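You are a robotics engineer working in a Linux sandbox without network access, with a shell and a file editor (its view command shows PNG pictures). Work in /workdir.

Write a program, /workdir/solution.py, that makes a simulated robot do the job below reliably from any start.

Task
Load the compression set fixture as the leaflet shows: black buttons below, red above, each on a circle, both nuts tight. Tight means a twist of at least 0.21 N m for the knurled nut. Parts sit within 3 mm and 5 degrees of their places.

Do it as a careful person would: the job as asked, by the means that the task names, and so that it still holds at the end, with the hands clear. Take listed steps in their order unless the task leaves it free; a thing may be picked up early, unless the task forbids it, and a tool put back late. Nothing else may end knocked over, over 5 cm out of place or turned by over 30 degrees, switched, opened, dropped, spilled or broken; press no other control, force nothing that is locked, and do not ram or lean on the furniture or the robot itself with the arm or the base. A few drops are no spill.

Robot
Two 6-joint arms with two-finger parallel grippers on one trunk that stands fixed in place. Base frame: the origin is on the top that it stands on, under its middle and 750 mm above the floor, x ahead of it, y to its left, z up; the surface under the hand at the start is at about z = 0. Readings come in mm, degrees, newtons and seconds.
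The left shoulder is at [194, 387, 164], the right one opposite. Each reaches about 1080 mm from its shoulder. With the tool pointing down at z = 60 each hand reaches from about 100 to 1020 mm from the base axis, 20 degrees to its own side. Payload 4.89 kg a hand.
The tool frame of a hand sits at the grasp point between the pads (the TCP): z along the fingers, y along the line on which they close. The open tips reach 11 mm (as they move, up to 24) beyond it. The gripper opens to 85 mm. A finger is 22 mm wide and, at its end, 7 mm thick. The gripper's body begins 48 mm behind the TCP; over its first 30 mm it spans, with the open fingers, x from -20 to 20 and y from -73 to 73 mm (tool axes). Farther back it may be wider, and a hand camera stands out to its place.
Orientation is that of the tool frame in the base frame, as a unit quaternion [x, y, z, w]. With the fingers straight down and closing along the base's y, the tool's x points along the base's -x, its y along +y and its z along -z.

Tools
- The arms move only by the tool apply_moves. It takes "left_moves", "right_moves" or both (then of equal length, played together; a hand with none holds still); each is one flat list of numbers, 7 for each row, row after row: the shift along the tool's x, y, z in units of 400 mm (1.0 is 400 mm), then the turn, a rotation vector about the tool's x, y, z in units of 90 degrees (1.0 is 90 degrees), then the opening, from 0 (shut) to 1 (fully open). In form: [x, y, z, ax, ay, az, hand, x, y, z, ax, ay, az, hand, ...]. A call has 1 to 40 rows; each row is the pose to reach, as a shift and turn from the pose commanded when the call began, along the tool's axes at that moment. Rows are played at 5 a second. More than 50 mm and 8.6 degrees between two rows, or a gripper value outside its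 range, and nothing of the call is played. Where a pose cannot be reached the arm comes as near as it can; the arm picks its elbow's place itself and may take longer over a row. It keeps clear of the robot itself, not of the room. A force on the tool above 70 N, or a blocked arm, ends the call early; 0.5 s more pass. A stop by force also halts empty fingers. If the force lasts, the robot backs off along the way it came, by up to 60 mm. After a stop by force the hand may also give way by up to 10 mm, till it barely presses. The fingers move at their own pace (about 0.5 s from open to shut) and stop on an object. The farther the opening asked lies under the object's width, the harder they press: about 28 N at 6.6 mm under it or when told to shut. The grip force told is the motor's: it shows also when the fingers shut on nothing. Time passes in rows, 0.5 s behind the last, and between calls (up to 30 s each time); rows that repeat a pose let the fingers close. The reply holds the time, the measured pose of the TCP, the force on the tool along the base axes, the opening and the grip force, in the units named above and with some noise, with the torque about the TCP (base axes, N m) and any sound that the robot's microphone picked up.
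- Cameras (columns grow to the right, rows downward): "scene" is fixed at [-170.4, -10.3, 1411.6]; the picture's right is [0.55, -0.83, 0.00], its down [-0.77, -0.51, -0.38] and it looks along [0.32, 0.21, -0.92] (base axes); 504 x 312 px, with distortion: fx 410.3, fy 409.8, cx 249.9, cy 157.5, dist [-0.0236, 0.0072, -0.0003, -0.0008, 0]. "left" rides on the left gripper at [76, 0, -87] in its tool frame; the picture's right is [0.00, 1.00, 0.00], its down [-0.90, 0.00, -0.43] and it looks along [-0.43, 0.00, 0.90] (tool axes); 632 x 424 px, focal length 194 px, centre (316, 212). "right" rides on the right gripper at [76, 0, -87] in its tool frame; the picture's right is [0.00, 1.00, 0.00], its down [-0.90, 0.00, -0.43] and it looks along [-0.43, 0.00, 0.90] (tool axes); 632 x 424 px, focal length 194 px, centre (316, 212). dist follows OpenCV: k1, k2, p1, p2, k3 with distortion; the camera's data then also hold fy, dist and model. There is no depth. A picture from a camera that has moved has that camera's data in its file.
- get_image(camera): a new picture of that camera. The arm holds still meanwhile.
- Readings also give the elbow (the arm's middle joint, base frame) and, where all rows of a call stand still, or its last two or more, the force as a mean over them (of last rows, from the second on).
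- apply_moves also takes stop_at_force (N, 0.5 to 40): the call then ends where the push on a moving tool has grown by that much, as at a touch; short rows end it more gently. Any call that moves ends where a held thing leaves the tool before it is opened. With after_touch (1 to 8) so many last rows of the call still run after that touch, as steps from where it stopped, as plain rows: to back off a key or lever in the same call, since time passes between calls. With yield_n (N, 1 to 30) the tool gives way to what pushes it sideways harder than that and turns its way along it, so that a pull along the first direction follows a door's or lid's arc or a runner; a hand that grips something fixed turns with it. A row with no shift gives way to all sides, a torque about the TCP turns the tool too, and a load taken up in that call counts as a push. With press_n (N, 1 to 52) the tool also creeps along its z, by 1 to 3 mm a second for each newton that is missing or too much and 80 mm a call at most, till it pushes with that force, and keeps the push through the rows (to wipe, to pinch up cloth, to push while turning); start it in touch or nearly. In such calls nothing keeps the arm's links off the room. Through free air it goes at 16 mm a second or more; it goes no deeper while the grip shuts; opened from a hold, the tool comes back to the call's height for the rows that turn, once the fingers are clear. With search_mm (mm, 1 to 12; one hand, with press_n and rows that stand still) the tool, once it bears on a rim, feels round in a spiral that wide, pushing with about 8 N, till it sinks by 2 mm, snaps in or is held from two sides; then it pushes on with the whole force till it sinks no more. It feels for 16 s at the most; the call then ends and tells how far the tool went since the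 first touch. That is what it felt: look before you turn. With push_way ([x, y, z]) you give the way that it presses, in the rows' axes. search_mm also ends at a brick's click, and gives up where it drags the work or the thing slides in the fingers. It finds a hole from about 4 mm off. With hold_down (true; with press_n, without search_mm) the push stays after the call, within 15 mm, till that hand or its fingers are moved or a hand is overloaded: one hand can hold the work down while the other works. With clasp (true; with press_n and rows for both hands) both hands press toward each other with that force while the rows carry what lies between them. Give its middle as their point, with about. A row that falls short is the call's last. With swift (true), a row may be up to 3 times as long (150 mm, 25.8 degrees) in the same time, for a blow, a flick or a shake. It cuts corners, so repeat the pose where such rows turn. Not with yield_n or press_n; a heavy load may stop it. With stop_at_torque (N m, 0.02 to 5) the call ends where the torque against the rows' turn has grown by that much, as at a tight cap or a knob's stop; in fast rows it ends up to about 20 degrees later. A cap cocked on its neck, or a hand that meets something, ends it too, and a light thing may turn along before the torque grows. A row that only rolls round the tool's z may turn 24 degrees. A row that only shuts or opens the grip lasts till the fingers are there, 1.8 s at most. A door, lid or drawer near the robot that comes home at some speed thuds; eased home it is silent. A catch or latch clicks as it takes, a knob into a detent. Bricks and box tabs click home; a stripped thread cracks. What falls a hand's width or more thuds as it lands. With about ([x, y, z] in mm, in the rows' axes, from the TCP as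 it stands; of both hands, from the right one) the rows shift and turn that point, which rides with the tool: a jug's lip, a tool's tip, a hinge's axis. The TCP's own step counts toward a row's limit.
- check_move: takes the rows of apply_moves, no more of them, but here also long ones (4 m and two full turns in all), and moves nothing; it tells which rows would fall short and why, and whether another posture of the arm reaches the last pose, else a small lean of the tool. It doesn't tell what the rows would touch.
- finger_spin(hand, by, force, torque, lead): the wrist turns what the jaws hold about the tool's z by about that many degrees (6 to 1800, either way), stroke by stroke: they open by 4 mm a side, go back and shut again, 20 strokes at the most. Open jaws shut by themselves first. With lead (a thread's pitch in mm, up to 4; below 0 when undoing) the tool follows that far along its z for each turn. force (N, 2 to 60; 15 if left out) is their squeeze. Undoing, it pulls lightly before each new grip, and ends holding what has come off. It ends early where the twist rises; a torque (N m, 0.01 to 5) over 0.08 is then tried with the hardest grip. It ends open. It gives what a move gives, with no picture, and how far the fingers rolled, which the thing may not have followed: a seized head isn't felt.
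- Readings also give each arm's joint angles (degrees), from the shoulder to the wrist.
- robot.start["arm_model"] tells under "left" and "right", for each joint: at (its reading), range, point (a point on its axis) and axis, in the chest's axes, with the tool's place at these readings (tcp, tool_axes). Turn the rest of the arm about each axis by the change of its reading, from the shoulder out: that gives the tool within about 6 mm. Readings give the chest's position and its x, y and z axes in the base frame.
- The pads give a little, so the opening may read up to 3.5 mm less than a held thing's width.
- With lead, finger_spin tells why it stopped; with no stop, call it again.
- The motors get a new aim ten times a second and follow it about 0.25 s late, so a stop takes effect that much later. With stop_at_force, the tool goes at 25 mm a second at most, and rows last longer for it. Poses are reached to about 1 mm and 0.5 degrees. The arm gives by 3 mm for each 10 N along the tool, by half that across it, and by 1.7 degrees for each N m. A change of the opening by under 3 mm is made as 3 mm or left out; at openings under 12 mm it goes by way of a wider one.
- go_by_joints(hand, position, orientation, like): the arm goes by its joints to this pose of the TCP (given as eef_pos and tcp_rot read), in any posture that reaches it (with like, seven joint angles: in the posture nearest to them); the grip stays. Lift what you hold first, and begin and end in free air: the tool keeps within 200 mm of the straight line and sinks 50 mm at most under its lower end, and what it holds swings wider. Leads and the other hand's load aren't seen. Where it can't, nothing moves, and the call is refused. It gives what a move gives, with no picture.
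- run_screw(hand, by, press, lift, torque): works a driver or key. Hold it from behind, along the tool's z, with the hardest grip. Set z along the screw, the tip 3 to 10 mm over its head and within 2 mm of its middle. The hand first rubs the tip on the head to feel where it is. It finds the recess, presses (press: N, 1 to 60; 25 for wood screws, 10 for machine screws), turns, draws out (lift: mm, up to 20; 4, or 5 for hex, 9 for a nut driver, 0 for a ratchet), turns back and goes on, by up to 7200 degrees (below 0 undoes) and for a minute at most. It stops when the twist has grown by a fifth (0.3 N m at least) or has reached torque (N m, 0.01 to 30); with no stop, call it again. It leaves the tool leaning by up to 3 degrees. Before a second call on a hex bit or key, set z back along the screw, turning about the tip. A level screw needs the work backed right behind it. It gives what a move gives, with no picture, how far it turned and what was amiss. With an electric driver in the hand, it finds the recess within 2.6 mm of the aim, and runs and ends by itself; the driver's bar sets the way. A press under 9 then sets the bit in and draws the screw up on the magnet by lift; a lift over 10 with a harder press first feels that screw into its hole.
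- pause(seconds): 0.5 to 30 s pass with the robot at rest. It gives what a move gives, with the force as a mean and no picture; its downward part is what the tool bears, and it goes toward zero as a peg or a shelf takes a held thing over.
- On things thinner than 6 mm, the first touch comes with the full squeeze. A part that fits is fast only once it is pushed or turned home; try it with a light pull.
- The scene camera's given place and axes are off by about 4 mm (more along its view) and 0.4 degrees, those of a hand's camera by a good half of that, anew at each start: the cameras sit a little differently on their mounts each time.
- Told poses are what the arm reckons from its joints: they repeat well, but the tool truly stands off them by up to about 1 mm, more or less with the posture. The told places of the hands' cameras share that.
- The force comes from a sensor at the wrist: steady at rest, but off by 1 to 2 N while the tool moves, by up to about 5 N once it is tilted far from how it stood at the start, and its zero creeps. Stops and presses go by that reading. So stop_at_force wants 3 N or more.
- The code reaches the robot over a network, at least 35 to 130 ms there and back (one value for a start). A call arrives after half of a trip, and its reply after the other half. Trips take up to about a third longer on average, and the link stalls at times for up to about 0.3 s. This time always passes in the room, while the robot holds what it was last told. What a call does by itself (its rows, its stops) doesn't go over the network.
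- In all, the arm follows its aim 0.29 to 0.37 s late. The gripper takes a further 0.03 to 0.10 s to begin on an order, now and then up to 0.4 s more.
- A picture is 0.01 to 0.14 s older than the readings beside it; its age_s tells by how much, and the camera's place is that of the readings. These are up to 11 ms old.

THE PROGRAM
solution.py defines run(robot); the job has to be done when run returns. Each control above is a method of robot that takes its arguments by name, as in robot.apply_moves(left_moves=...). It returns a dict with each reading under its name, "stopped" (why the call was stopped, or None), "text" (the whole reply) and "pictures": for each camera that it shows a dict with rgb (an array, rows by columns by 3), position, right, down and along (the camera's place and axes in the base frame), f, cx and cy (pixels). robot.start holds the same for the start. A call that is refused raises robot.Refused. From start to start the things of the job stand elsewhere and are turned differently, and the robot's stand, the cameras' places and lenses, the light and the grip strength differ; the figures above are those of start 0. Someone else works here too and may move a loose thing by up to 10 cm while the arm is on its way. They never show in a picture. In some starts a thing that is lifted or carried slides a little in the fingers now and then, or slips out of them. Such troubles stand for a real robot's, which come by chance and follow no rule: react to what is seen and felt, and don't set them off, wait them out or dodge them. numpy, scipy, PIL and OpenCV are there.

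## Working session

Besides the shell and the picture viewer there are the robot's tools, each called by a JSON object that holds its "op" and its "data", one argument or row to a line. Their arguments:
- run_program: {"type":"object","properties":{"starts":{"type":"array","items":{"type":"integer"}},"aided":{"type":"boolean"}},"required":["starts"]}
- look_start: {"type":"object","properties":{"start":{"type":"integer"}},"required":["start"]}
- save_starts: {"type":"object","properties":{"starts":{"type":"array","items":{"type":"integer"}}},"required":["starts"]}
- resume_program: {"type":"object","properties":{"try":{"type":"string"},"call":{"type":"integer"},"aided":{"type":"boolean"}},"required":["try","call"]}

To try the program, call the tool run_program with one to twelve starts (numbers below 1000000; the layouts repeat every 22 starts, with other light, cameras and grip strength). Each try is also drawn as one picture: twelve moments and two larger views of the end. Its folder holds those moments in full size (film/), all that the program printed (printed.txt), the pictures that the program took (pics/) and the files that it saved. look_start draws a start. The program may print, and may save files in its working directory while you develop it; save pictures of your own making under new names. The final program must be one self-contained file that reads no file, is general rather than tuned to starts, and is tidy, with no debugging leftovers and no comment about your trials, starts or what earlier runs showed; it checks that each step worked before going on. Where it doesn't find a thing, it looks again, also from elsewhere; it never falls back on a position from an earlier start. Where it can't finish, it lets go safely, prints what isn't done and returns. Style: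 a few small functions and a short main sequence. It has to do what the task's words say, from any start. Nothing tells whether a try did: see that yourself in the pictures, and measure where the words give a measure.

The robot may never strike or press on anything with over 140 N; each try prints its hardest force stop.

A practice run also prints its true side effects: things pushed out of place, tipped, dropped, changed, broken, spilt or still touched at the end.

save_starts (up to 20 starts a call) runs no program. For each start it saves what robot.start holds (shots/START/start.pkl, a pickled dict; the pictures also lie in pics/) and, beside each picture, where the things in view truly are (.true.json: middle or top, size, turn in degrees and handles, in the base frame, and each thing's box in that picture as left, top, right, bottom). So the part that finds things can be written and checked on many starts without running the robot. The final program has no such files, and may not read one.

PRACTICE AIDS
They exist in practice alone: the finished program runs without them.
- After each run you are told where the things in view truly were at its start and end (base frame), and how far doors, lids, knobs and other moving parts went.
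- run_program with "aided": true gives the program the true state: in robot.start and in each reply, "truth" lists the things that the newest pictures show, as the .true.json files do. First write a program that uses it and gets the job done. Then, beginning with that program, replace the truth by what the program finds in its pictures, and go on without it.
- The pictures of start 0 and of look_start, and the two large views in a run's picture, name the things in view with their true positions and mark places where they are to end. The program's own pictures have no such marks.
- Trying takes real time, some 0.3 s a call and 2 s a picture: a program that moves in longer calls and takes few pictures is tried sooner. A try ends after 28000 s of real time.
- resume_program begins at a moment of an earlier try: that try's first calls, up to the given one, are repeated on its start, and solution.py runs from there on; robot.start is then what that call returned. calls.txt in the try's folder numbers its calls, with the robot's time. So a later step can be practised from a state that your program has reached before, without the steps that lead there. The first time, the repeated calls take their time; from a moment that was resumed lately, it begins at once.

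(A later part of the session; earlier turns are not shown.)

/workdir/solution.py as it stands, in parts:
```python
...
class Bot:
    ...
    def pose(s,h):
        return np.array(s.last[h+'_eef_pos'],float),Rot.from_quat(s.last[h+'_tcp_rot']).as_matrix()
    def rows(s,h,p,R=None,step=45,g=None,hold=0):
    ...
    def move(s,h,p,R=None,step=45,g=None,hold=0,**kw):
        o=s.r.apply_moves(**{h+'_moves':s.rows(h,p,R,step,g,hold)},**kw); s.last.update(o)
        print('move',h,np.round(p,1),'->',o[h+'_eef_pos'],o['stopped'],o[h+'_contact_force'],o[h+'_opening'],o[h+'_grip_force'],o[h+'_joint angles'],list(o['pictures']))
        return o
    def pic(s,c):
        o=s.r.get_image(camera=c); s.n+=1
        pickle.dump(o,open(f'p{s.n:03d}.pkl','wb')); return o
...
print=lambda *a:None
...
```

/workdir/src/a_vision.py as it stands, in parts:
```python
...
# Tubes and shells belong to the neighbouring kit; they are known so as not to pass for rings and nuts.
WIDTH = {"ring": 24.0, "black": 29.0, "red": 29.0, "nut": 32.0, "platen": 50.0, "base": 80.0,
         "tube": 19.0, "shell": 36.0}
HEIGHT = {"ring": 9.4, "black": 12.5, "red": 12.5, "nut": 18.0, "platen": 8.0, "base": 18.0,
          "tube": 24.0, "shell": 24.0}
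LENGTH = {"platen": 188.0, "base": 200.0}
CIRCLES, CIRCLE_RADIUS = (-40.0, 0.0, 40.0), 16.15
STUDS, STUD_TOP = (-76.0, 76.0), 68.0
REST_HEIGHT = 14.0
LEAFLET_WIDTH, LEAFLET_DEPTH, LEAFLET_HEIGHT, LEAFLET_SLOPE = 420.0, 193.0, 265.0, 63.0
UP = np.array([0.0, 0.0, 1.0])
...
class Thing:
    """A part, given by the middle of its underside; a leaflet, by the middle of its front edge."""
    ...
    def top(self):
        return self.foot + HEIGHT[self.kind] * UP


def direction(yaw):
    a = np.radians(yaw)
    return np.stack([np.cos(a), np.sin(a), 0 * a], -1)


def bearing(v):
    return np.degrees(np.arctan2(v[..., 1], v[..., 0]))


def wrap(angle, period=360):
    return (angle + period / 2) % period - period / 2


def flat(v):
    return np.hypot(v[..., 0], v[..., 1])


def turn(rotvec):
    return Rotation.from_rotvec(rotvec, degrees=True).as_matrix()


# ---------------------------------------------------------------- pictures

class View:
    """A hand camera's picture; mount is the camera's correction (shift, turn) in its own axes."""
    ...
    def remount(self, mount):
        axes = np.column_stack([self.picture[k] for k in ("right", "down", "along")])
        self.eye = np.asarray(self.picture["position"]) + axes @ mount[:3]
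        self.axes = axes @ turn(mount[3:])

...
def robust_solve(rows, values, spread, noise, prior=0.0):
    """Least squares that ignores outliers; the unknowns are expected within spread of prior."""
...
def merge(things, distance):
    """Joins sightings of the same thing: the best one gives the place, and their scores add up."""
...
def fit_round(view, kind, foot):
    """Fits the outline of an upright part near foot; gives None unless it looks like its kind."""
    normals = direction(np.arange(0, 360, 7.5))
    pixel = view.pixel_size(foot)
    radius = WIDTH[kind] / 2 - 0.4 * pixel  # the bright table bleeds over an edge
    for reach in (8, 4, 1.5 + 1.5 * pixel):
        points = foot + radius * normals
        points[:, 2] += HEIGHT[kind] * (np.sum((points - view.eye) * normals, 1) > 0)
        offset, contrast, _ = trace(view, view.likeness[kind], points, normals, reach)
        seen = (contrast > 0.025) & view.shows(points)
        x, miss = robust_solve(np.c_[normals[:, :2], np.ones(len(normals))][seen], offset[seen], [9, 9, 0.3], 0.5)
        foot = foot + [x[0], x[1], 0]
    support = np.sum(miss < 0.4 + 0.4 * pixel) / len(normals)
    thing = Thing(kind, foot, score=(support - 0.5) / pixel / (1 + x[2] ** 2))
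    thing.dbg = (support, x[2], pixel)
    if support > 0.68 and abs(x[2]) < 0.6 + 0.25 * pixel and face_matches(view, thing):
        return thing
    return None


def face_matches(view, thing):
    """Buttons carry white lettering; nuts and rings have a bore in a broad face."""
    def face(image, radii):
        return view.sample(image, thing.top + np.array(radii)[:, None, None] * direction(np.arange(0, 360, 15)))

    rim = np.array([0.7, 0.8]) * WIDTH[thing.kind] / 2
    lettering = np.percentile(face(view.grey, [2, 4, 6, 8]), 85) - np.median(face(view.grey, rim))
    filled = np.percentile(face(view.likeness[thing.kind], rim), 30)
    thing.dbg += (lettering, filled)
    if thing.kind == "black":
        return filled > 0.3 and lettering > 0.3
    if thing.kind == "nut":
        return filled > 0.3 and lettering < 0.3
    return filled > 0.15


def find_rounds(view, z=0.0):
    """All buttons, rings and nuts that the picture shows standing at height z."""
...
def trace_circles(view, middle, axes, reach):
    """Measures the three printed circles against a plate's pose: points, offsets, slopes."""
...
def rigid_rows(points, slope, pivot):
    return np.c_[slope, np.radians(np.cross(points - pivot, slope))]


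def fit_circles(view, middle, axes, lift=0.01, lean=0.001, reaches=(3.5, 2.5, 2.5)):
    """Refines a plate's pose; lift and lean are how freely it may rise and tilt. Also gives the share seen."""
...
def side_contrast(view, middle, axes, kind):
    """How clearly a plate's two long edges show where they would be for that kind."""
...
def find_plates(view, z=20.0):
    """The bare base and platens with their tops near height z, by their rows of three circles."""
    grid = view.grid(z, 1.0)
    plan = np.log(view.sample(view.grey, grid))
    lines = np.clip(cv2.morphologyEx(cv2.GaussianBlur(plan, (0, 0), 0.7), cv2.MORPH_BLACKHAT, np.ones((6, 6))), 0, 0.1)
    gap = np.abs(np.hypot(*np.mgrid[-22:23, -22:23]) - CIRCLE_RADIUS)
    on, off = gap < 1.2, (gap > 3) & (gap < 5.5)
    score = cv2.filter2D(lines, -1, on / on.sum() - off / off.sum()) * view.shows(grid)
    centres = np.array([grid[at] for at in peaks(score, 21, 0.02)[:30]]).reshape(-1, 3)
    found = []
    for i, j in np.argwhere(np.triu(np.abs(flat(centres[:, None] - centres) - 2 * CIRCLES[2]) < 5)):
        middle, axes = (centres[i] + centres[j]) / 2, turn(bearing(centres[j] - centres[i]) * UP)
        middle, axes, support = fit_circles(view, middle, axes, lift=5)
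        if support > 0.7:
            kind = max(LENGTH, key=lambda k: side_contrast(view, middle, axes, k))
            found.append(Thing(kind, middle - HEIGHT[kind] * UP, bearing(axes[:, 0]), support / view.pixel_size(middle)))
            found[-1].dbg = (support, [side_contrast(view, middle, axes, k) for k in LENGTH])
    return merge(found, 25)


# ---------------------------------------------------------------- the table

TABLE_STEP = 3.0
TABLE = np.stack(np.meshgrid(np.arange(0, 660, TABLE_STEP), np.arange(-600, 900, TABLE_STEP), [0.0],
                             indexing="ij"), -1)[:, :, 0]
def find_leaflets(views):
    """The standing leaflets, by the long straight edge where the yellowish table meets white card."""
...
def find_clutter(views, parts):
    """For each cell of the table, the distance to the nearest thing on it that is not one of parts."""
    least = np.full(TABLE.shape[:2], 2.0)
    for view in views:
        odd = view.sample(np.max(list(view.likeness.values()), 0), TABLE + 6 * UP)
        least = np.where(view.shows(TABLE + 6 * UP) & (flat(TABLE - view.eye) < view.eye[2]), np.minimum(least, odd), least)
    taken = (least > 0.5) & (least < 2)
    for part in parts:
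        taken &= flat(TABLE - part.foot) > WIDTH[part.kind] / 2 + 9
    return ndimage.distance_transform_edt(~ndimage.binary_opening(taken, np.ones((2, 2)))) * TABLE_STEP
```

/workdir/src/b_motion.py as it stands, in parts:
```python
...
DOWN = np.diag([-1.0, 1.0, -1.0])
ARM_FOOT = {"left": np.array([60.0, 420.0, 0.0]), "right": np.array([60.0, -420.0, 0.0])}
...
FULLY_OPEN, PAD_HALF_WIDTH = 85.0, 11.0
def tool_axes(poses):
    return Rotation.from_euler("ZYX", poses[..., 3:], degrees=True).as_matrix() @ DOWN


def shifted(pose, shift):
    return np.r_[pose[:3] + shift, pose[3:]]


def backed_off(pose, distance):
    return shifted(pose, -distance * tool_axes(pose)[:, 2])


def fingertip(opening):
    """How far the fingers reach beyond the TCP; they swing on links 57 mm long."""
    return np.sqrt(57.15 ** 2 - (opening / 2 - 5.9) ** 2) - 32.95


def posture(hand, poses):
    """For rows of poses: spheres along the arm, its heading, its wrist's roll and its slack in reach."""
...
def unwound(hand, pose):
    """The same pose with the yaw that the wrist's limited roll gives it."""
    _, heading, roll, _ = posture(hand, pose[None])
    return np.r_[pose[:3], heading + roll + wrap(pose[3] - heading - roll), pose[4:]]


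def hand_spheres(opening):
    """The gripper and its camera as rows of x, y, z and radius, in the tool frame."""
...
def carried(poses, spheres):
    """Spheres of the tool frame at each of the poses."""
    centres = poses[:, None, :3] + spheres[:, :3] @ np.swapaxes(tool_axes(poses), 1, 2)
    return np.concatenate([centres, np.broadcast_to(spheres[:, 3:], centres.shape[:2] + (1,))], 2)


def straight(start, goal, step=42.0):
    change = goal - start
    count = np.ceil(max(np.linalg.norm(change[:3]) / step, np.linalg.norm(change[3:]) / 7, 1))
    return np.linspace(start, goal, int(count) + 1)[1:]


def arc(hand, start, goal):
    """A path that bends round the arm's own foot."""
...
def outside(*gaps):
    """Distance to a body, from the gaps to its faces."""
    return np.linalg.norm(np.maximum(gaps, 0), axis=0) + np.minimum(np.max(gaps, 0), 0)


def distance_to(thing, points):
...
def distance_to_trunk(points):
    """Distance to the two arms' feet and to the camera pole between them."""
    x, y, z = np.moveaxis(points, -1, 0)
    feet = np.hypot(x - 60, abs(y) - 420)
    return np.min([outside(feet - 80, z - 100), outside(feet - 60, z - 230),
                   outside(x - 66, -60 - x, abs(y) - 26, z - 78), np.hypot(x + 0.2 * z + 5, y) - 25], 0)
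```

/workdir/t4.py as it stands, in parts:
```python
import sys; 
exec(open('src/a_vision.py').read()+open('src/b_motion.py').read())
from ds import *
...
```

View /workdir/runs/004_start0/film.png

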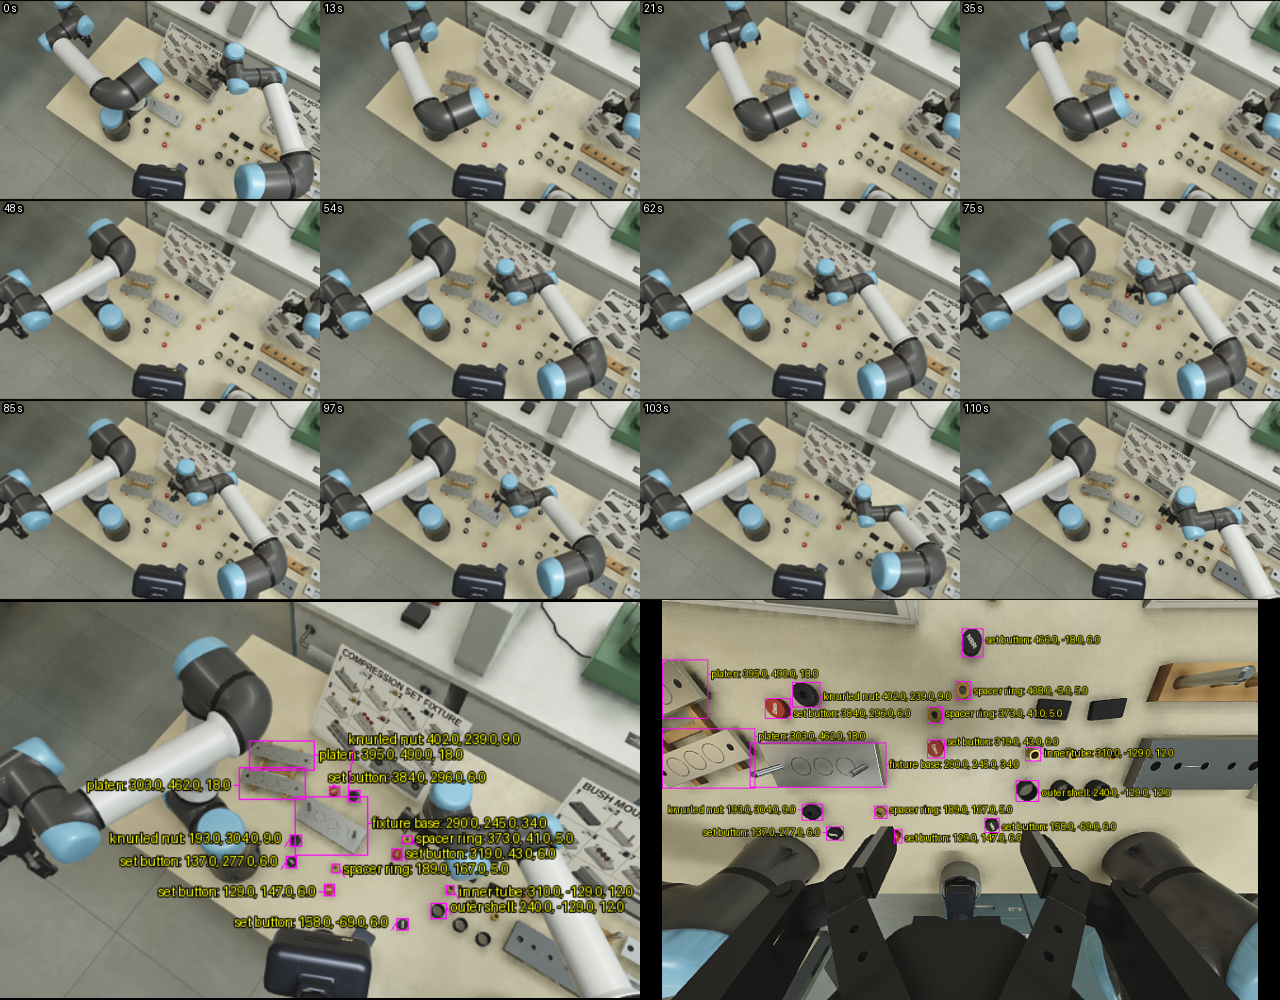

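```bash
cd /workdir && python3 - <<'EOF'
import re
s=open('src/a_vision.py').read()
s=s.replace('''    thing.dbg = (support, x[2], pixel)
''','').replace('''    thing.dbg += (lettering, filled)
''','').replace('''            found[-1].dbg = (support, [side_contrast(view, middle, axes, k) for k in LENGTH])
''','')
s=s.replace('''WIDTH = {"ring": 24.0, "black": 29.0, "red": 29.0, "nut": 32.0, "platen": 50.0, "base": 80.0,
         "tube": 19.0, "shell": 36.0}
HEIGHT = {"ring": 9.4, "black": 12.5, "red": 12.5, "nut": 18.0, "platen": 8.0, "base": 18.0,
          "tube": 24.0, "shell": 24.0}
LENGTH = {"platen": 188.0, "base": 200.0}
''','''WIDTH = {"ring": 24.0, "black": 29.0, "red": 29.0, "nut": 32.0, "platen": 50.0, "base": 80.0,
         "stud": 10.0, "rest": 96.0, "tube": 19.0, "shell": 36.0}
HEIGHT = {"ring": 9.4, "black": 12.5, "red": 12.5, "nut": 18.0, "platen": 8.0, "base": 18.0,
          "stud": 68.0, "rest": 14.0, "tube": 24.0, "shell": 24.0}
LENGTH = {"platen": 188.0, "base": 200.0, "rest": 112.0}
''').replace('''STUDS, STUD_TOP = (-76.0, 76.0), 68.0
REST_HEIGHT = 14.0
''','''STUDS = (-76.0, 76.0)
''').replace('kind = max(LENGTH, key','kind = max(("base", "platen"), key')
s=s.replace('''# ---------------------------------------------------------------- the table
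''','''def adjust_camera(views, plate):
    """Solves for the camera's mount and a plate's place together, from pictures at several yaws."""
    mount, middle, yaw = np.zeros(6), plate.top, plate.yaw
    for reach in (7, 5, 3, 2.5, 2.5):
        rows, offsets = [], []
        for view in views:
            view.remount(mount)
            points, offset, slope = trace_circles(view, middle, turn(yaw * UP), reach)
            camera = -rigid_rows(points, slope, view.eye) @ np.kron(np.eye(2), view.axes)
            rows.append(np.c_[camera, rigid_rows(points, slope, middle)[:, [0, 1, 5]]])
            offsets.append(offset)
        x, miss = robust_solve(np.vstack(rows), np.hstack(offsets), [0.7] * 3 + [0.1] * 3 + [9] * 3, 0.3,
                               np.r_[-mount, 0, 0, 0])
        mount, middle, yaw = mount + x[:6], middle + [x[6], x[7], 0], yaw + x[8]
    found = Thing(plate.kind, middle - HEIGHT[plate.kind] * UP, yaw)
    return (mount, found) if np.sum(miss < 0.45) > 90 * len(views) else None


# ---------------------------------------------------------------- the table
''')
open('src/a_vision.py','w').write(s)
EOF
cat > src/c_arm.py <<'EOF'


# ---------------------------------------------------------------- moving an arm

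class Trouble(Exception):
    """A step that cannot be done."""


class Arm:
    """One arm with its latest readings, its camera and what it holds."""

    def __init__(self, robot, hand):
        self.robot, self.hand = robot, hand
        self.opening, self.mount, self.parked = FULLY_OPEN, np.zeros(6), False
        self.held = self.held_foot = self.held_axes = None
        self.read(robot.start)

    def read(self, reply):
        self.axes = Rotation.from_quat(reply[f"{self.hand}_tcp_rot"]).as_matrix()
        angles = Rotation.from_matrix(self.axes @ DOWN).as_euler("ZYX", degrees=True)
        self.pose = unwound(self.hand, np.r_[reply[f"{self.hand}_eef_pos"], angles])
        self.gap = reply[f"{self.hand}_opening"]
        self.force = np.array(reply[f"{self.hand}_contact_force"])
        self.twist = reply[f"{self.hand}_ft_torque"][2]
        return reply

    def rows(self, path):
        turns = Rotation.from_matrix(self.axes.T @ tool_axes(path)).as_rotvec(degrees=True)
        for before, this in zip(turns, turns[1:]):
            if np.linalg.norm(this - before) > 180:
                this -= 360 * this / np.linalg.norm(this)
        shifts = (path[:, :3] - self.pose[:3]) @ self.axes
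        rows = np.c_[shifts / 400, turns / 90, np.full(len(path), self.opening / FULLY_OPEN)]
        return {f"{self.hand}_moves": rows.ravel().tolist()}

    def play(self, path, rest=2, **options):
        """Follows the path and rests at its end; tells why it was stopped, if it was."""
        path = np.vstack([path] + [path[-1]] * rest)
        for piece in np.array_split(path, -(-len(path) // 24)):
            stopped = self.read(self.robot.apply_moves(**self.rows(piece), **options))["stopped"]
            if stopped:
                return stopped
        return None

    def go(self, goal, step=42.0, **options):
        return self.play(straight(self.pose, goal, step), **options)

    def settle(self, goal):
        for _ in range(4):
            if flat(self.pose - goal) < 0.3 and np.abs(self.pose - goal).max() < 0.6:
                return
            self.go(goal)

    def grip(self, opening):
        self.opening = opening
        self.play(self.pose[None], rest=3)

    def can_follow(self, path):
        """Asks the robot whether it reaches every pose without meeting itself."""
        some = path[np.unique(np.linspace(0, len(path) - 1, 40).round().astype(int))]
        try:
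            return "fall short" not in self.robot.check_move(**self.rows(some))["text"]
        except self.robot.Refused:
            return False

    def look(self):
        return View(self.robot.get_image(camera=self.hand)["pictures"][self.hand], self.gap, self.mount)

    def hold(self, part):
        """Notes where in the hand the part lies."""
        self.held = part
        self.held_foot, self.held_axes = (part.foot - self.pose[:3]) @ self.axes, self.axes.T @ turn(part.yaw * UP)

    def holding(self):
        return self.held is not None and -5 < self.gap - WIDTH[self.held.kind] < 2

    def spheres(self):
        if self.held is None:
            return hand_spheres(self.opening)
        length, width, height = (size.get(self.held.kind, WIDTH[self.held.kind]) for size in (LENGTH, WIDTH, HEIGHT))
        body = np.stack(np.meshgrid(np.linspace(4 - length / 2, length / 2 - 4, int(length // 12)),
                                    [4 - width / 2, 0, width / 2 - 4], [4]), -1).reshape(-1, 3)
        return np.vstack([hand_spheres(self.gap), np.insert(self.held_foot + body @ self.held_axes.T, 3, 4, 1)])
EOF
cat > src/d_job.py <<'EOF'


# ---------------------------------------------------------------- the workplace

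# The leaflet's order: each part's kind, its place along the base and the height of its underside.
STACK = ([("ring", at, 18.0) for at in STUDS] + [("black", at, 18.0) for at in CIRCLES] + [("platen", 0.0, 30.5)]
         + [("ring", at, 38.5) for at in STUDS] + [("red", at, 38.5) for at in CIRCLES] + [("platen", 0.0, 51.0)]
         + [("nut", at, 59.0) for at in STUDS])
PARK = {"left": (-351, 669, 430, 165, 0, 0), "right": (437, -286, 400, 0, 0, 0)}
SURVEY = {"left": [(390, 450, 220, 0), (380, 620, 220, 0), (170, 660, 220, 60)],
          "right": [(530, 80, 330, 0), (350, 20, 220, 0), (190, 60, 220, 0), (200, 240, 220, 0), (370, 290, 220, 0)]}
UPRIGHT = (0, 0)
LEANS = [UPRIGHT] + [(sign * pitch, 0) for pitch in (12, 24, 36, 48) for sign in (-1, 1)]
LOOK_DISTANCE, JAW_PLAY = 80.0, 11.0


class Workplace:
    """The two arms and all that is known to stand on the table."""

    def __init__(self, robot):
        self.arms = [Arm(robot, hand) for hand in ARM_FOOT]
        self.parts, self.loaded, self.base, self.bases = [], [], None, {}
        self.furniture = [Thing("leaflet", np.array([440.0, y, 0])) for y in (-400, 0, 400, 800)]
        self.clutter = np.full(TABLE.shape[:2], 99.0)

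    def other(self, arm):
        return self.arms[arm is self.arms[0]]

    def seat(self, step, arm=None):
        kind, along, height = step
        base = self.bases.get(arm, self.base)
        return Thing(kind, base.foot + along * direction(base.yaw) + height * UP, base.yaw)

    def obstacles(self):
        fixture = [("base", 0, 0)] + [("stud", at, 0) for at in STUDS] + self.loaded if self.base else []
        return self.parts + self.furniture + [self.seat(step) for step in fixture]

    def distance(self, points, things):
        cells = np.moveaxis(points[..., :2] - TABLE[0, 0, :2], -1, 0) / TABLE_STEP
        clutter = outside(ndimage.map_coordinates(self.clutter, cells, order=1, cval=99) - 2, points[..., 2] - 28)
        return np.min([clutter] + [distance_to(thing, points) for thing in things], 0)

    def room(self, arm, poses, spheres, things):
        """For each pose, the least gap between arm and things, the gap to the trunk, and the slack in reach."""
        links, _, roll, slack = posture(arm.hand, poses)
        hand = carried(poses, spheres)
        both = np.concatenate([links, hand], 1)
        gap = np.min(self.distance(both[..., :3], things) - both[..., 3], 1)
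        trunk = np.min(distance_to_trunk(hand[..., :3]) - hand[..., 3], 1)
        shoulder = np.min(np.linalg.norm(hand[..., :3] - links[:, :1, :3], axis=2) - hand[..., 3], 1) - 62
        return gap, np.minimum(trunk, shoulder), np.where(abs(roll) < 168, slack, -1)


def routes(place, arm, goal, lowest=0):
    """Free ways to the goal pose, best first."""
    start, things, found = arm.pose, place.obstacles(), []
    hub = ARM_FOOT[arm.hand] + {"left": [270, 10, 0], "right": [240, 540, 0]}[arm.hand]
    for height in np.maximum([125, 220, 340], lowest):
        first, last = (np.r_[p[:2], max(height, min(p[2], start[2], goal[2])), p[3:]] for p in (start, goal))
        turned_first, turned_last = np.r_[first[:3], goal[3:]], np.r_[last[:3], start[3:]]
        via = np.r_[hub[:2], first[2]]
        for middle in ([], [turned_first], [turned_last], [np.r_[via, start[3:]], np.r_[via, goal[3:]]]):
            stops = [start, first, *middle, last, goal]
            legs = [arc(arm.hand, a, b) for a, b in zip(stops, stops[1:]) if np.abs(a - b).max() > 3]
            path = np.vstack(legs + [goal])
            gap, trunk, slack = place.room(arm, np.vstack([path, (path[1:] + path[:-1]) / 2]), arm.spheres(), things)
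            wound = np.abs([unwound(arm.hand, p) - p for p in path[::3]]).max() > 90
            if min(gap.min(), trunk.min(), slack.min()) > 0 and not wound:
                found.append((len(path) + 60 * np.exp(-gap.min() / 10) + 60 * np.exp(-trunk.min() / 20), path))
    return [path for _, path in sorted(found, key=lambda route: route[0])]


def travel(place, arm, goal, onward=(), lowest=0):
    """Takes the arm to the goal, provided that it can also go onward from there."""
    for path in routes(place, arm, goal, lowest)[:2]:
        if arm.can_follow(np.vstack([path, *onward])):
            arm.parked = False
            if arm.play(path):
                raise Trouble("the arm was stopped on its way")
            return True
    return False


def park(place, arm):
    if not arm.parked:
        if not travel(place, arm, np.array(PARK[arm.hand], float), lowest=340):
            raise Trouble(f"the {arm.hand} arm cannot get out of the way")
        arm.parked = True


def view_from(place, arm, position, yaw):
    park(place, place.other(arm))
    arm.opening = FULLY_OPEN
    return arm.look() if travel(place, arm, unwound(arm.hand, np.r_[position, yaw, 0, 0])) else None


# ---------------------------------------------------------------- finding things

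def survey(place):
    views = [view_from(place, arm, pose[:3], pose[3]) for arm in place.arms for pose in SURVEY[arm.hand]]
    views = [view for view in views if view]
    plates = merge([plate for view in views for plate in find_plates(view)], 25)
    place.base = next((plate for plate in plates if plate.kind == "base"), None)
    platens = [plate for plate in plates if plate.kind == "platen"]
    for platen in platens:
        platen.foot[2] = HEIGHT["rest"]
    place.base.foot[2] = 0
    place.furniture = find_leaflets(views) + [Thing("rest", p.foot * [1, 1, 0], p.yaw) for p in platens]
    place.parts = platens
    rounds = merge([part for view in views for part in find_rounds(view)], 16)
    place.parts = platens + [part for part in rounds if on_open_table(place, part)]
    place.clutter = find_clutter(views, place.parts)


def on_open_table(place, part):
    return all(distance_to(thing, part.foot + UP) > 8 for thing in place.obstacles() if thing.kind in LENGTH)


def calibrate(place, arm):
    """Finds the camera's true mount, and the base as this arm sees it."""
    for plate in [place.base] + [part for part in place.parts if part.kind == "platen"]:
        heading = posture(arm.hand, np.r_[plate.top, 0, 0, 0][None])[1][0]
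        turns = ((0, 200), (-135, 125), (-45, 125), (45, 125), (135, 125), (135, 200))
        views = [view_from(place, arm, np.r_[plate.foot[:2], z], heading + roll) for roll, z in turns]
        views = [view for view in views if view]
        result = len(views) > 2 and adjust_camera(views, plate)
        if result:
            arm.mount = result[0]
            if plate is place.base:
                place.bases[arm] = place.base = result[1]
            return


def look_closely(arm, part):
    """The part as the hand's camera now shows it, or None."""
    view = arm.look()
    if part.kind != "platen":
        return fit_round(view, part.kind, part.foot)
    middle, axes, support = fit_circles(view, part.top, turn(part.yaw * UP), reaches=(7, 5, 3, 2.5))
    return Thing("platen", middle - HEIGHT["platen"] * UP, bearing(axes[:, 0])) if support > 0.55 else None


# ---------------------------------------------------------------- picking and placing

def grasp_pose(part, yaw, lean):
    """The pose at which the shut fingers hold the part where it stands, with their tips just clear of the ground."""
    pose = np.r_[part.foot, yaw, lean]
    axes, pitch = tool_axes(pose), np.radians(lean[0])
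    above = -5.0 if part.kind == "platen" and part.foot[2] > 7 else 1.5
    end = above + PAD_HALF_WIDTH * abs(np.sin(pitch))
    towards_corner = np.clip(15 * pitch, -8, 8) * np.cos(pitch) * direction(yaw)
    return shifted(pose, end * UP - towards_corner - fingertip(WIDTH[part.kind] - 2) * axes[:, 2])


def stances(place, arm, part, leans):
    """Costs and poses at which the arm could hold the part where it stands, best first."""
    yaws = part.yaw + np.arange(0, 360, 180 if part.kind == "platen" else 15)
    poses = np.array([grasp_pose(part, yaw, lean) for lean in leans for yaw in yaws])
    above = [np.array([backed_off(pose, back) for pose in poses]) for back in (0, 15, 35, LOOK_DISTANCE)]
    things = [t for t in place.obstacles() if t is not part and (t.kind == "leaflet" or t.top[2] > part.foot[2] + 1)]
    gap, trunk, slack = np.min([place.room(arm, p, hand_spheres(WIDTH[part.kind] + JAW_PLAY), things) for p in above], 0)
    roll = posture(arm.hand, poses)[2]
    cost = (np.abs(poses[:, 4:]).sum(1) / 6 + 8 * np.exp(-gap / 4) + 10 * np.exp(-trunk / 20)
            + 3 * np.exp(-slack / 10) + (roll / 130) ** 2)
    free = np.flatnonzero((gap > 1) & (trunk > 0) & (slack > 0))
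    return [(cost[i], unwound(arm.hand, poses[i])) for i in free[np.argsort(cost[free])]]


def hover(place, arm, poses):
    """Takes the arm to a look's distance before the first of the poses that it can reach."""
    park(place, place.other(arm))
    for pose in poses[:30]:
        start = backed_off(pose, LOOK_DISTANCE)
        if travel(place, arm, start, onward=[straight(start, pose, 20)]):
            return pose
    return None


def pick(place, arm, part, pose):
    """From its hover, the hand grips the part and lifts it."""
    seen = look_closely(arm, part)
    if seen is None:
        place.parts.remove(part)
        return False
    yaw = pose[3] + wrap(seen.yaw - pose[3], 180) if part.kind == "platen" else pose[3]
    part.foot, part.yaw = seen.foot, seen.yaw
    pose = grasp_pose(part, yaw, pose[4:])
    arm.go(backed_off(pose, 26))
    blocked = arm.go(pose, step=5, stop_at_force=8)
    if not blocked:
        arm.grip(WIDTH[part.kind] - 8)
        arm.hold(part)
        arm.look()
    if arm.holding():
        place.parts.remove(part)
    else:
        release(arm, part)
    arm.go(backed_off(pose, LOOK_DISTANCE))
    return arm.holding()


def release(arm, part):
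    arm.grip(WIDTH[part.kind] + JAW_PLAY)
    arm.held = None


def pose_for(arm, seat, pose):
    """The pose near the given one that brings the held part to the seat."""
    if seat.kind == "platen":
        pose = pose + np.eye(6)[3] * wrap(seat.yaw - bearing((tool_axes(pose) @ arm.held_axes)[:, 0]), 180)
    return np.r_[seat.foot - tool_axes(pose) @ arm.held_foot, pose[3:]]


def put(place, arm, seat, pose):
    """From its hover, the hand lowers the part onto the seat and lets go."""
    arm.look()
    pose = pose_for(arm, seat, pose)
    on_stud = seat.kind in ("ring", "nut", "platen") and seat.foot[2] > 7
    arm.go(shifted(pose, (HEIGHT["stud"] - seat.foot[2] + 7 if on_stud else 14) * UP))
    arm.settle(shifted(pose, (HEIGHT["stud"] - seat.foot[2] + 2 if on_stud else 5) * UP))
    arm.look()
    if on_stud:
        arm.go(shifted(pose, (HEIGHT["stud"] - seat.foot[2] - 5) * UP), step=1, stop_at_force=5)
    if seat.kind != "nut":
        arm.go(shifted(pose, 3 * UP), step=4, stop_at_force=8)
        arm.go(shifted(pose, -2 * UP), step=1, stop_at_force=4)
    else:
        arm.read(arm.robot.finger_spin(hand=arm.hand, by=1800, lead=1.5, torque=0.3))
        arm.look()
    release(arm, seat)
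    arm.go(backed_off(pose, LOOK_DISTANCE))
    arm.look()


def set_aside(place, arm):
    """Puts the held part on a free spot of the table that both arms reach."""
    kind, spots = arm.held.kind, TABLE[::5, ::5].reshape(-1, 3)
    spots = spots[(flat(spots - ARM_FOOT["left"]) > 275) & (flat(spots - ARM_FOOT["right"]) < 880)
                  & (abs(spots[:, 0] - 290) < 140) & (spots[:, 1] > -40)]
    options = []
    for yaw in range(0, 180, 15) if kind == "platen" else [0]:
        spine = np.linspace(-1, 1, 9)[:, None, None] * direction(yaw) * (LENGTH.get(kind, WIDTH[kind]) - WIDTH[kind] / 2) / 2
        free = place.distance(spots + spine + UP, place.obstacles()).min(0) - WIDTH[kind] / 2
        options += [Thing(kind, spot, yaw, room) for spot, room in zip(spots, free) if room > 12]
    options.sort(key=lambda spot: flat(spot.foot - arm.pose[:3]) / 20 - min(spot.score, 45))
    lean = np.round(arm.pose[4:] / 12) * 12
    for spot in options[:60]:
        if stances(place, place.other(arm), spot, [UPRIGHT]):
            pose = hover(place, arm, [pose_for(arm, spot, p) for _, p in stances(place, arm, spot, [lean])[:3]])
            if pose is not None:
                put(place, arm, spot, pose)
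                place.parts.append(spot)
                return
    raise Trouble("there is no free spot to hand a part over")


def choices(place, arm, part, step, barred):
    """The arm's ways to grip the part, best first; those that it cannot carry to the seat come last."""
    ways = []
    for lean in LEANS:
        fit = (arm, lean) not in barred and (part.kind != "nut" or lean == UPRIGHT)
        onward = fit and stances(place, arm, place.seat(step, arm), [lean])
        extra = (onward[0][0] if onward else 30) + 4 * arm.parked
        ways += [(cost + extra, pose) for cost, pose in stances(place, arm, part, [lean])[:8]]
    return sorted(ways, key=lambda way: way[0])


def load(place, step):
    """Brings one part to its seat, by way of the table where one grip will not do."""
    barred = set()
    for _ in range(8):
        parts = [part for part in place.parts if part.kind == step[0]]
        if not parts:
            raise Trouble(f"no {step[0]} was found")
        plans = [(choices(place, arm, part, step, barred), arm, part) for arm in place.arms for part in parts]
        for ways, arm, part in sorted((p for p in plans if p[0]), key=lambda plan: plan[0][0][0]):
            park(place, place.other(arm))
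            arm.opening = WIDTH[part.kind] + JAW_PLAY
            pose = hover(place, arm, [pose for _, pose in ways])
            if pose is not None:
                break
        else:
            raise Trouble(f"no {step[0]} can be reached")
        if not pick(place, arm, part, pose):
            continue
        lean, seat = tuple(pose[4:]), place.seat(step, arm)
        fit = (arm, lean) not in barred and (part.kind != "nut" or lean == UPRIGHT)
        pose = hover(place, arm, [pose_for(arm, seat, p) for _, p in stances(place, arm, seat, [lean])]) if fit else None
        if pose is None:
            barred.add((arm, lean))
            set_aside(place, arm)
            continue
        put(place, arm, seat, pose)
        place.loaded.append(step)
        return
    raise Trouble(f"a {step[0]} could not be seated")


def run(robot):
    place = Workplace(robot)
    try:
        survey(place)
        for arm in place.arms[::-1]:
            calibrate(place, arm)
        for step in STACK:
            load(place, step)
    except Trouble as trouble:
        print("Not finished:", trouble)
EOF
cat > src/z_dev.py <<'EOF'


# ================= development harness (not part of the final program) =================
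import pickle as _pk, time as _tm, traceback as _tb, functools as _ft
np.set_printoptions(suppress=True, precision=2, linewidth=220)
_L = []; _P = []; _depth = [0]
def _say(*a):
    _L.append('  ' * _depth[0] + ' '.join(str(x) for x in a))
def _fmt(x):
    if isinstance(x, Thing): return f"{x.kind}{x.foot.round(2)}y{x.yaw:.1f}"
    if isinstance(x, Arm): return x.hand
    if isinstance(x, (Workplace, View)): return ''
    if isinstance(x, np.ndarray): return str(x.round(2)) if x.size <= 9 else f'arr{x.shape}'
    if isinstance(x, (list, tuple)): return '(' + ','.join(_fmt(y) for y in x) + ')' if len(x) < 5 else f'list{len(x)}'
    if isinstance(x, float): return f'{x:.2f}'
    return str(x)
_stack = []
def _trace(name):
    if name not in globals(): return
    f = globals()[name]
    @_ft.wraps(f)
    def g(*a, **k):
        n = len(_L); _say('>', name, *[_fmt(x) for x in a]); _depth[0] += 1; _stack.append((name, [_pk.loads(_pk.dumps(x.__dict__)) if isinstance(x, Thing) else x if isinstance(x,(tuple,str,np.ndarray)) else None for x in a]))
        try: r = f(*a, **k)
        finally: _depth[0] -= 1; _stack.pop()
        if len(_L) == n + 1:
            if name == 'park': _L.pop()
            else: _L[-1] += ' -> ' + _fmt(r)
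        else: _say('<', name, _fmt(r))
        return r
    globals()[name] = g
for _n in open('/dev/null').read().split() + TRACED: _trace(_n)
class _Spy:
    def __init__(s, r): s.r = r; s.start = r.start; s.Refused = r.Refused; s.n = 0; s.t = r.start['time']; s.place = None; s.last = dict(r.start)
    def __getattr__(s, name):
        def call(**k):
            s.n += 1
            try: o = getattr(s.r, name)(**k)
            except s.Refused as e:
                _say(f'#{s.n}', name, 'REFUSED', e); raise
            h = k.get('hand') or k.get('camera') or ('left' if 'left_moves' in k else 'right')
            opt = {a: b for a, b in k.items() if not a.endswith('_moves')}
            if name == 'get_image':
                arm = [a for a in s.place.arms if a.hand == h][0]; p = dict(o['pictures'][h]); p['rgb'] = cv2.imencode('.png', p['rgb'])[1]
                _P.append(dict(n=s.n, hand=h, pic=p, truth=o.get('truth'), pose=arm.pose, gap=arm.gap, mount=arm.mount, stack=list(_stack), loaded=len(s.place.loaded),
                               held=arm.held and (arm.held.kind, arm.held_foot, arm.held_axes), base=s.place.base and dict(s.place.bases.get(arm, s.place.base).__dict__)))
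                _say(f'#{s.n} pic', len(_P) - 1)
            elif name == 'check_move':
                if 'short' in o['text']: _say(f'#{s.n} check', o['text'][:20], o['text'][o['text'].find('(row'):][:90])
            else:
                s.t = o['time']; e = Rotation.from_matrix(Rotation.from_quat(o[h + '_tcp_rot']).as_matrix() @ DOWN).as_euler('ZYX', degrees=True)
                _say(f'#{s.n} t{s.t:.0f}', name if name != 'apply_moves' else f"{h[0]}{len(k[h + '_moves']) // 7}", opt or '', o[h + '_eef_pos'], e.round(1), 'F', o[h + '_contact_force'], 'T', o[h + '_ft_torque'], 'w', o[h + '_opening'], o[h + '_grip_force'], o['stopped'] or '',
                     *[l for l in o['text'].split('\n') if not l.startswith(('time', 'left_', 'right_', 'chest')) and l.strip()])
            return o
        return call
_run = run; _init = Workplace.__init__
def run(robot):
    spy = _Spy(robot); t0 = _tm.time()
    def init(self, r): _init(self, r); spy.place = self
    Workplace.__init__ = init
    try: _run(spy)
    except Exception: _say(_tb.format_exc()); print(_tb.format_exc()[-600:])
    finally:
        print(f'loaded {len(spy.place.loaded)} sim {spy.t:.0f}s calls {spy.n} pics {len(_P)} real {_tm.time() - t0:.0f}s')
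        open('log.txt', 'w').write('\n'.join(_L) + '\n'); _pk.dump(_P, open('pics.pkl', 'wb'))
EOF
sed -i "s/for _n in open('\/dev\/null').read().split() + TRACED/for _n in TRACED/" src/z_dev.py
sed -i "s/^_L = \[\]; _P/TRACED = 'survey calibrate adjust_camera load pick put hover park set_aside look_closely'.split()\n_L = []; _P/" src/z_dev.py
cat > build.sh <<'EOF'
#!/bin/sh
# ./build.sh dev  -> with logging harness;  ./build.sh -> final
cd /workdir; cat src/a_vision.py src/b_motion.py src/c_arm.py src/d_job.py > core.py
cp core.py solution.py; [ "$1" = dev ] && cat src/z_dev.py >> solution.py
python3 -c "import solution" && wc -l solution.py
EOF
chmod +x build.sh; ./build.sh dev
```

```text
898 solution.py
```

{"op": "run_program", "data": {
  "starts": [0],
  "aided": true
}}

```text
start 0: the program ran to its end; ended at 276 s after 173 calls; force stops 0; side effects: none; picture: runs/007_start0/film.png
truly, at the start (base frame, mm): fixture base middle [290.0, 245.0, 34.0], turned -90.0 degrees; set button middle [137.0, 277.0, 6.0], turned 77.0 degrees; set button middle [466.0, -18.0, 6.0], turned -141.0 degrees; set button middle [158.0, -69.0, 6.0], turned 26.0 degrees; spacer ring middle [408.0, -5.0, 5.0], turned -12.0 degrees; spacer ring middle [523.0, -45.0, 5.0], turned -114.0 degrees; platen middle [303.0, 462.0, 18.0], turned -73.0 degrees; set button middle [384.0, 296.0, 6.0], turned 155.0 degrees; set button middle [129.0, 147.0, 6.0], turned 118.0 degrees; set button middle [319.0, 43.0, 6.0], turned 23.0 degrees; spacer ring middle [189.0, 167.0, 5.0], turned 136.0 degrees; spacer ring middle [373.0, 41.0, 5.0], turned -45.0 degrees; platen middle [395.0, 490.0, 18.0], turned -73.0 degrees; knurled nut middle [193.0, 304.0,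 9.0], turned -124.0 degrees; knurled nut middle [402.0, 239.0, 9.0], turned 7.0 degrees; leaflet middle [599.0, 259.0, 133.0], turned -94.0 degrees
truly, at the end (base frame, mm): fixture base middle [290.0, 245.0, 34.0], turned -90.0 degrees; set button middle [290.0, 245.0, 23.0], turned 77.0 degrees; set button middle [289.0, 205.0, 23.0], turned 11.0 degrees; spacer ring middle [290.0, 169.0, 22.0], turned -12.0 degrees; spacer ring middle [290.0, 321.0, 22.0], turned -16.0 degrees; platen middle [303.0, 462.0, 18.0], turned -73.0 degrees; set button middle [384.0, 296.0, 6.0], turned 155.0 degrees; set button middle [129.0, 147.0, 6.0], turned 118.0 degrees; set button middle [319.0, 43.0, 6.0], turned 23.0 degrees; spacer ring middle [189.0, 167.0, 5.0], turned 136.0 degrees; spacer ring middle [373.0, 41.0, 5.0], turned -45.0 degrees; platen middle [395.0, 490.0, 18.0], turned -73.0 degrees; knurled nut middle [193.0, 304.0, 9.0], turned -124.0 degrees; knurled nut middle [402.0, 239.0, 9.0], turned 7.0 degrees; plate rest middle [349.0, 476.0, 7.0], turned -73.0 degrees; leaflet middle [599.0, 259.0, 133.0], turned -94.0 degrees
Not finished: no black was found
loaded 4 sim 275s calls 173 pics 42 real 343s
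```

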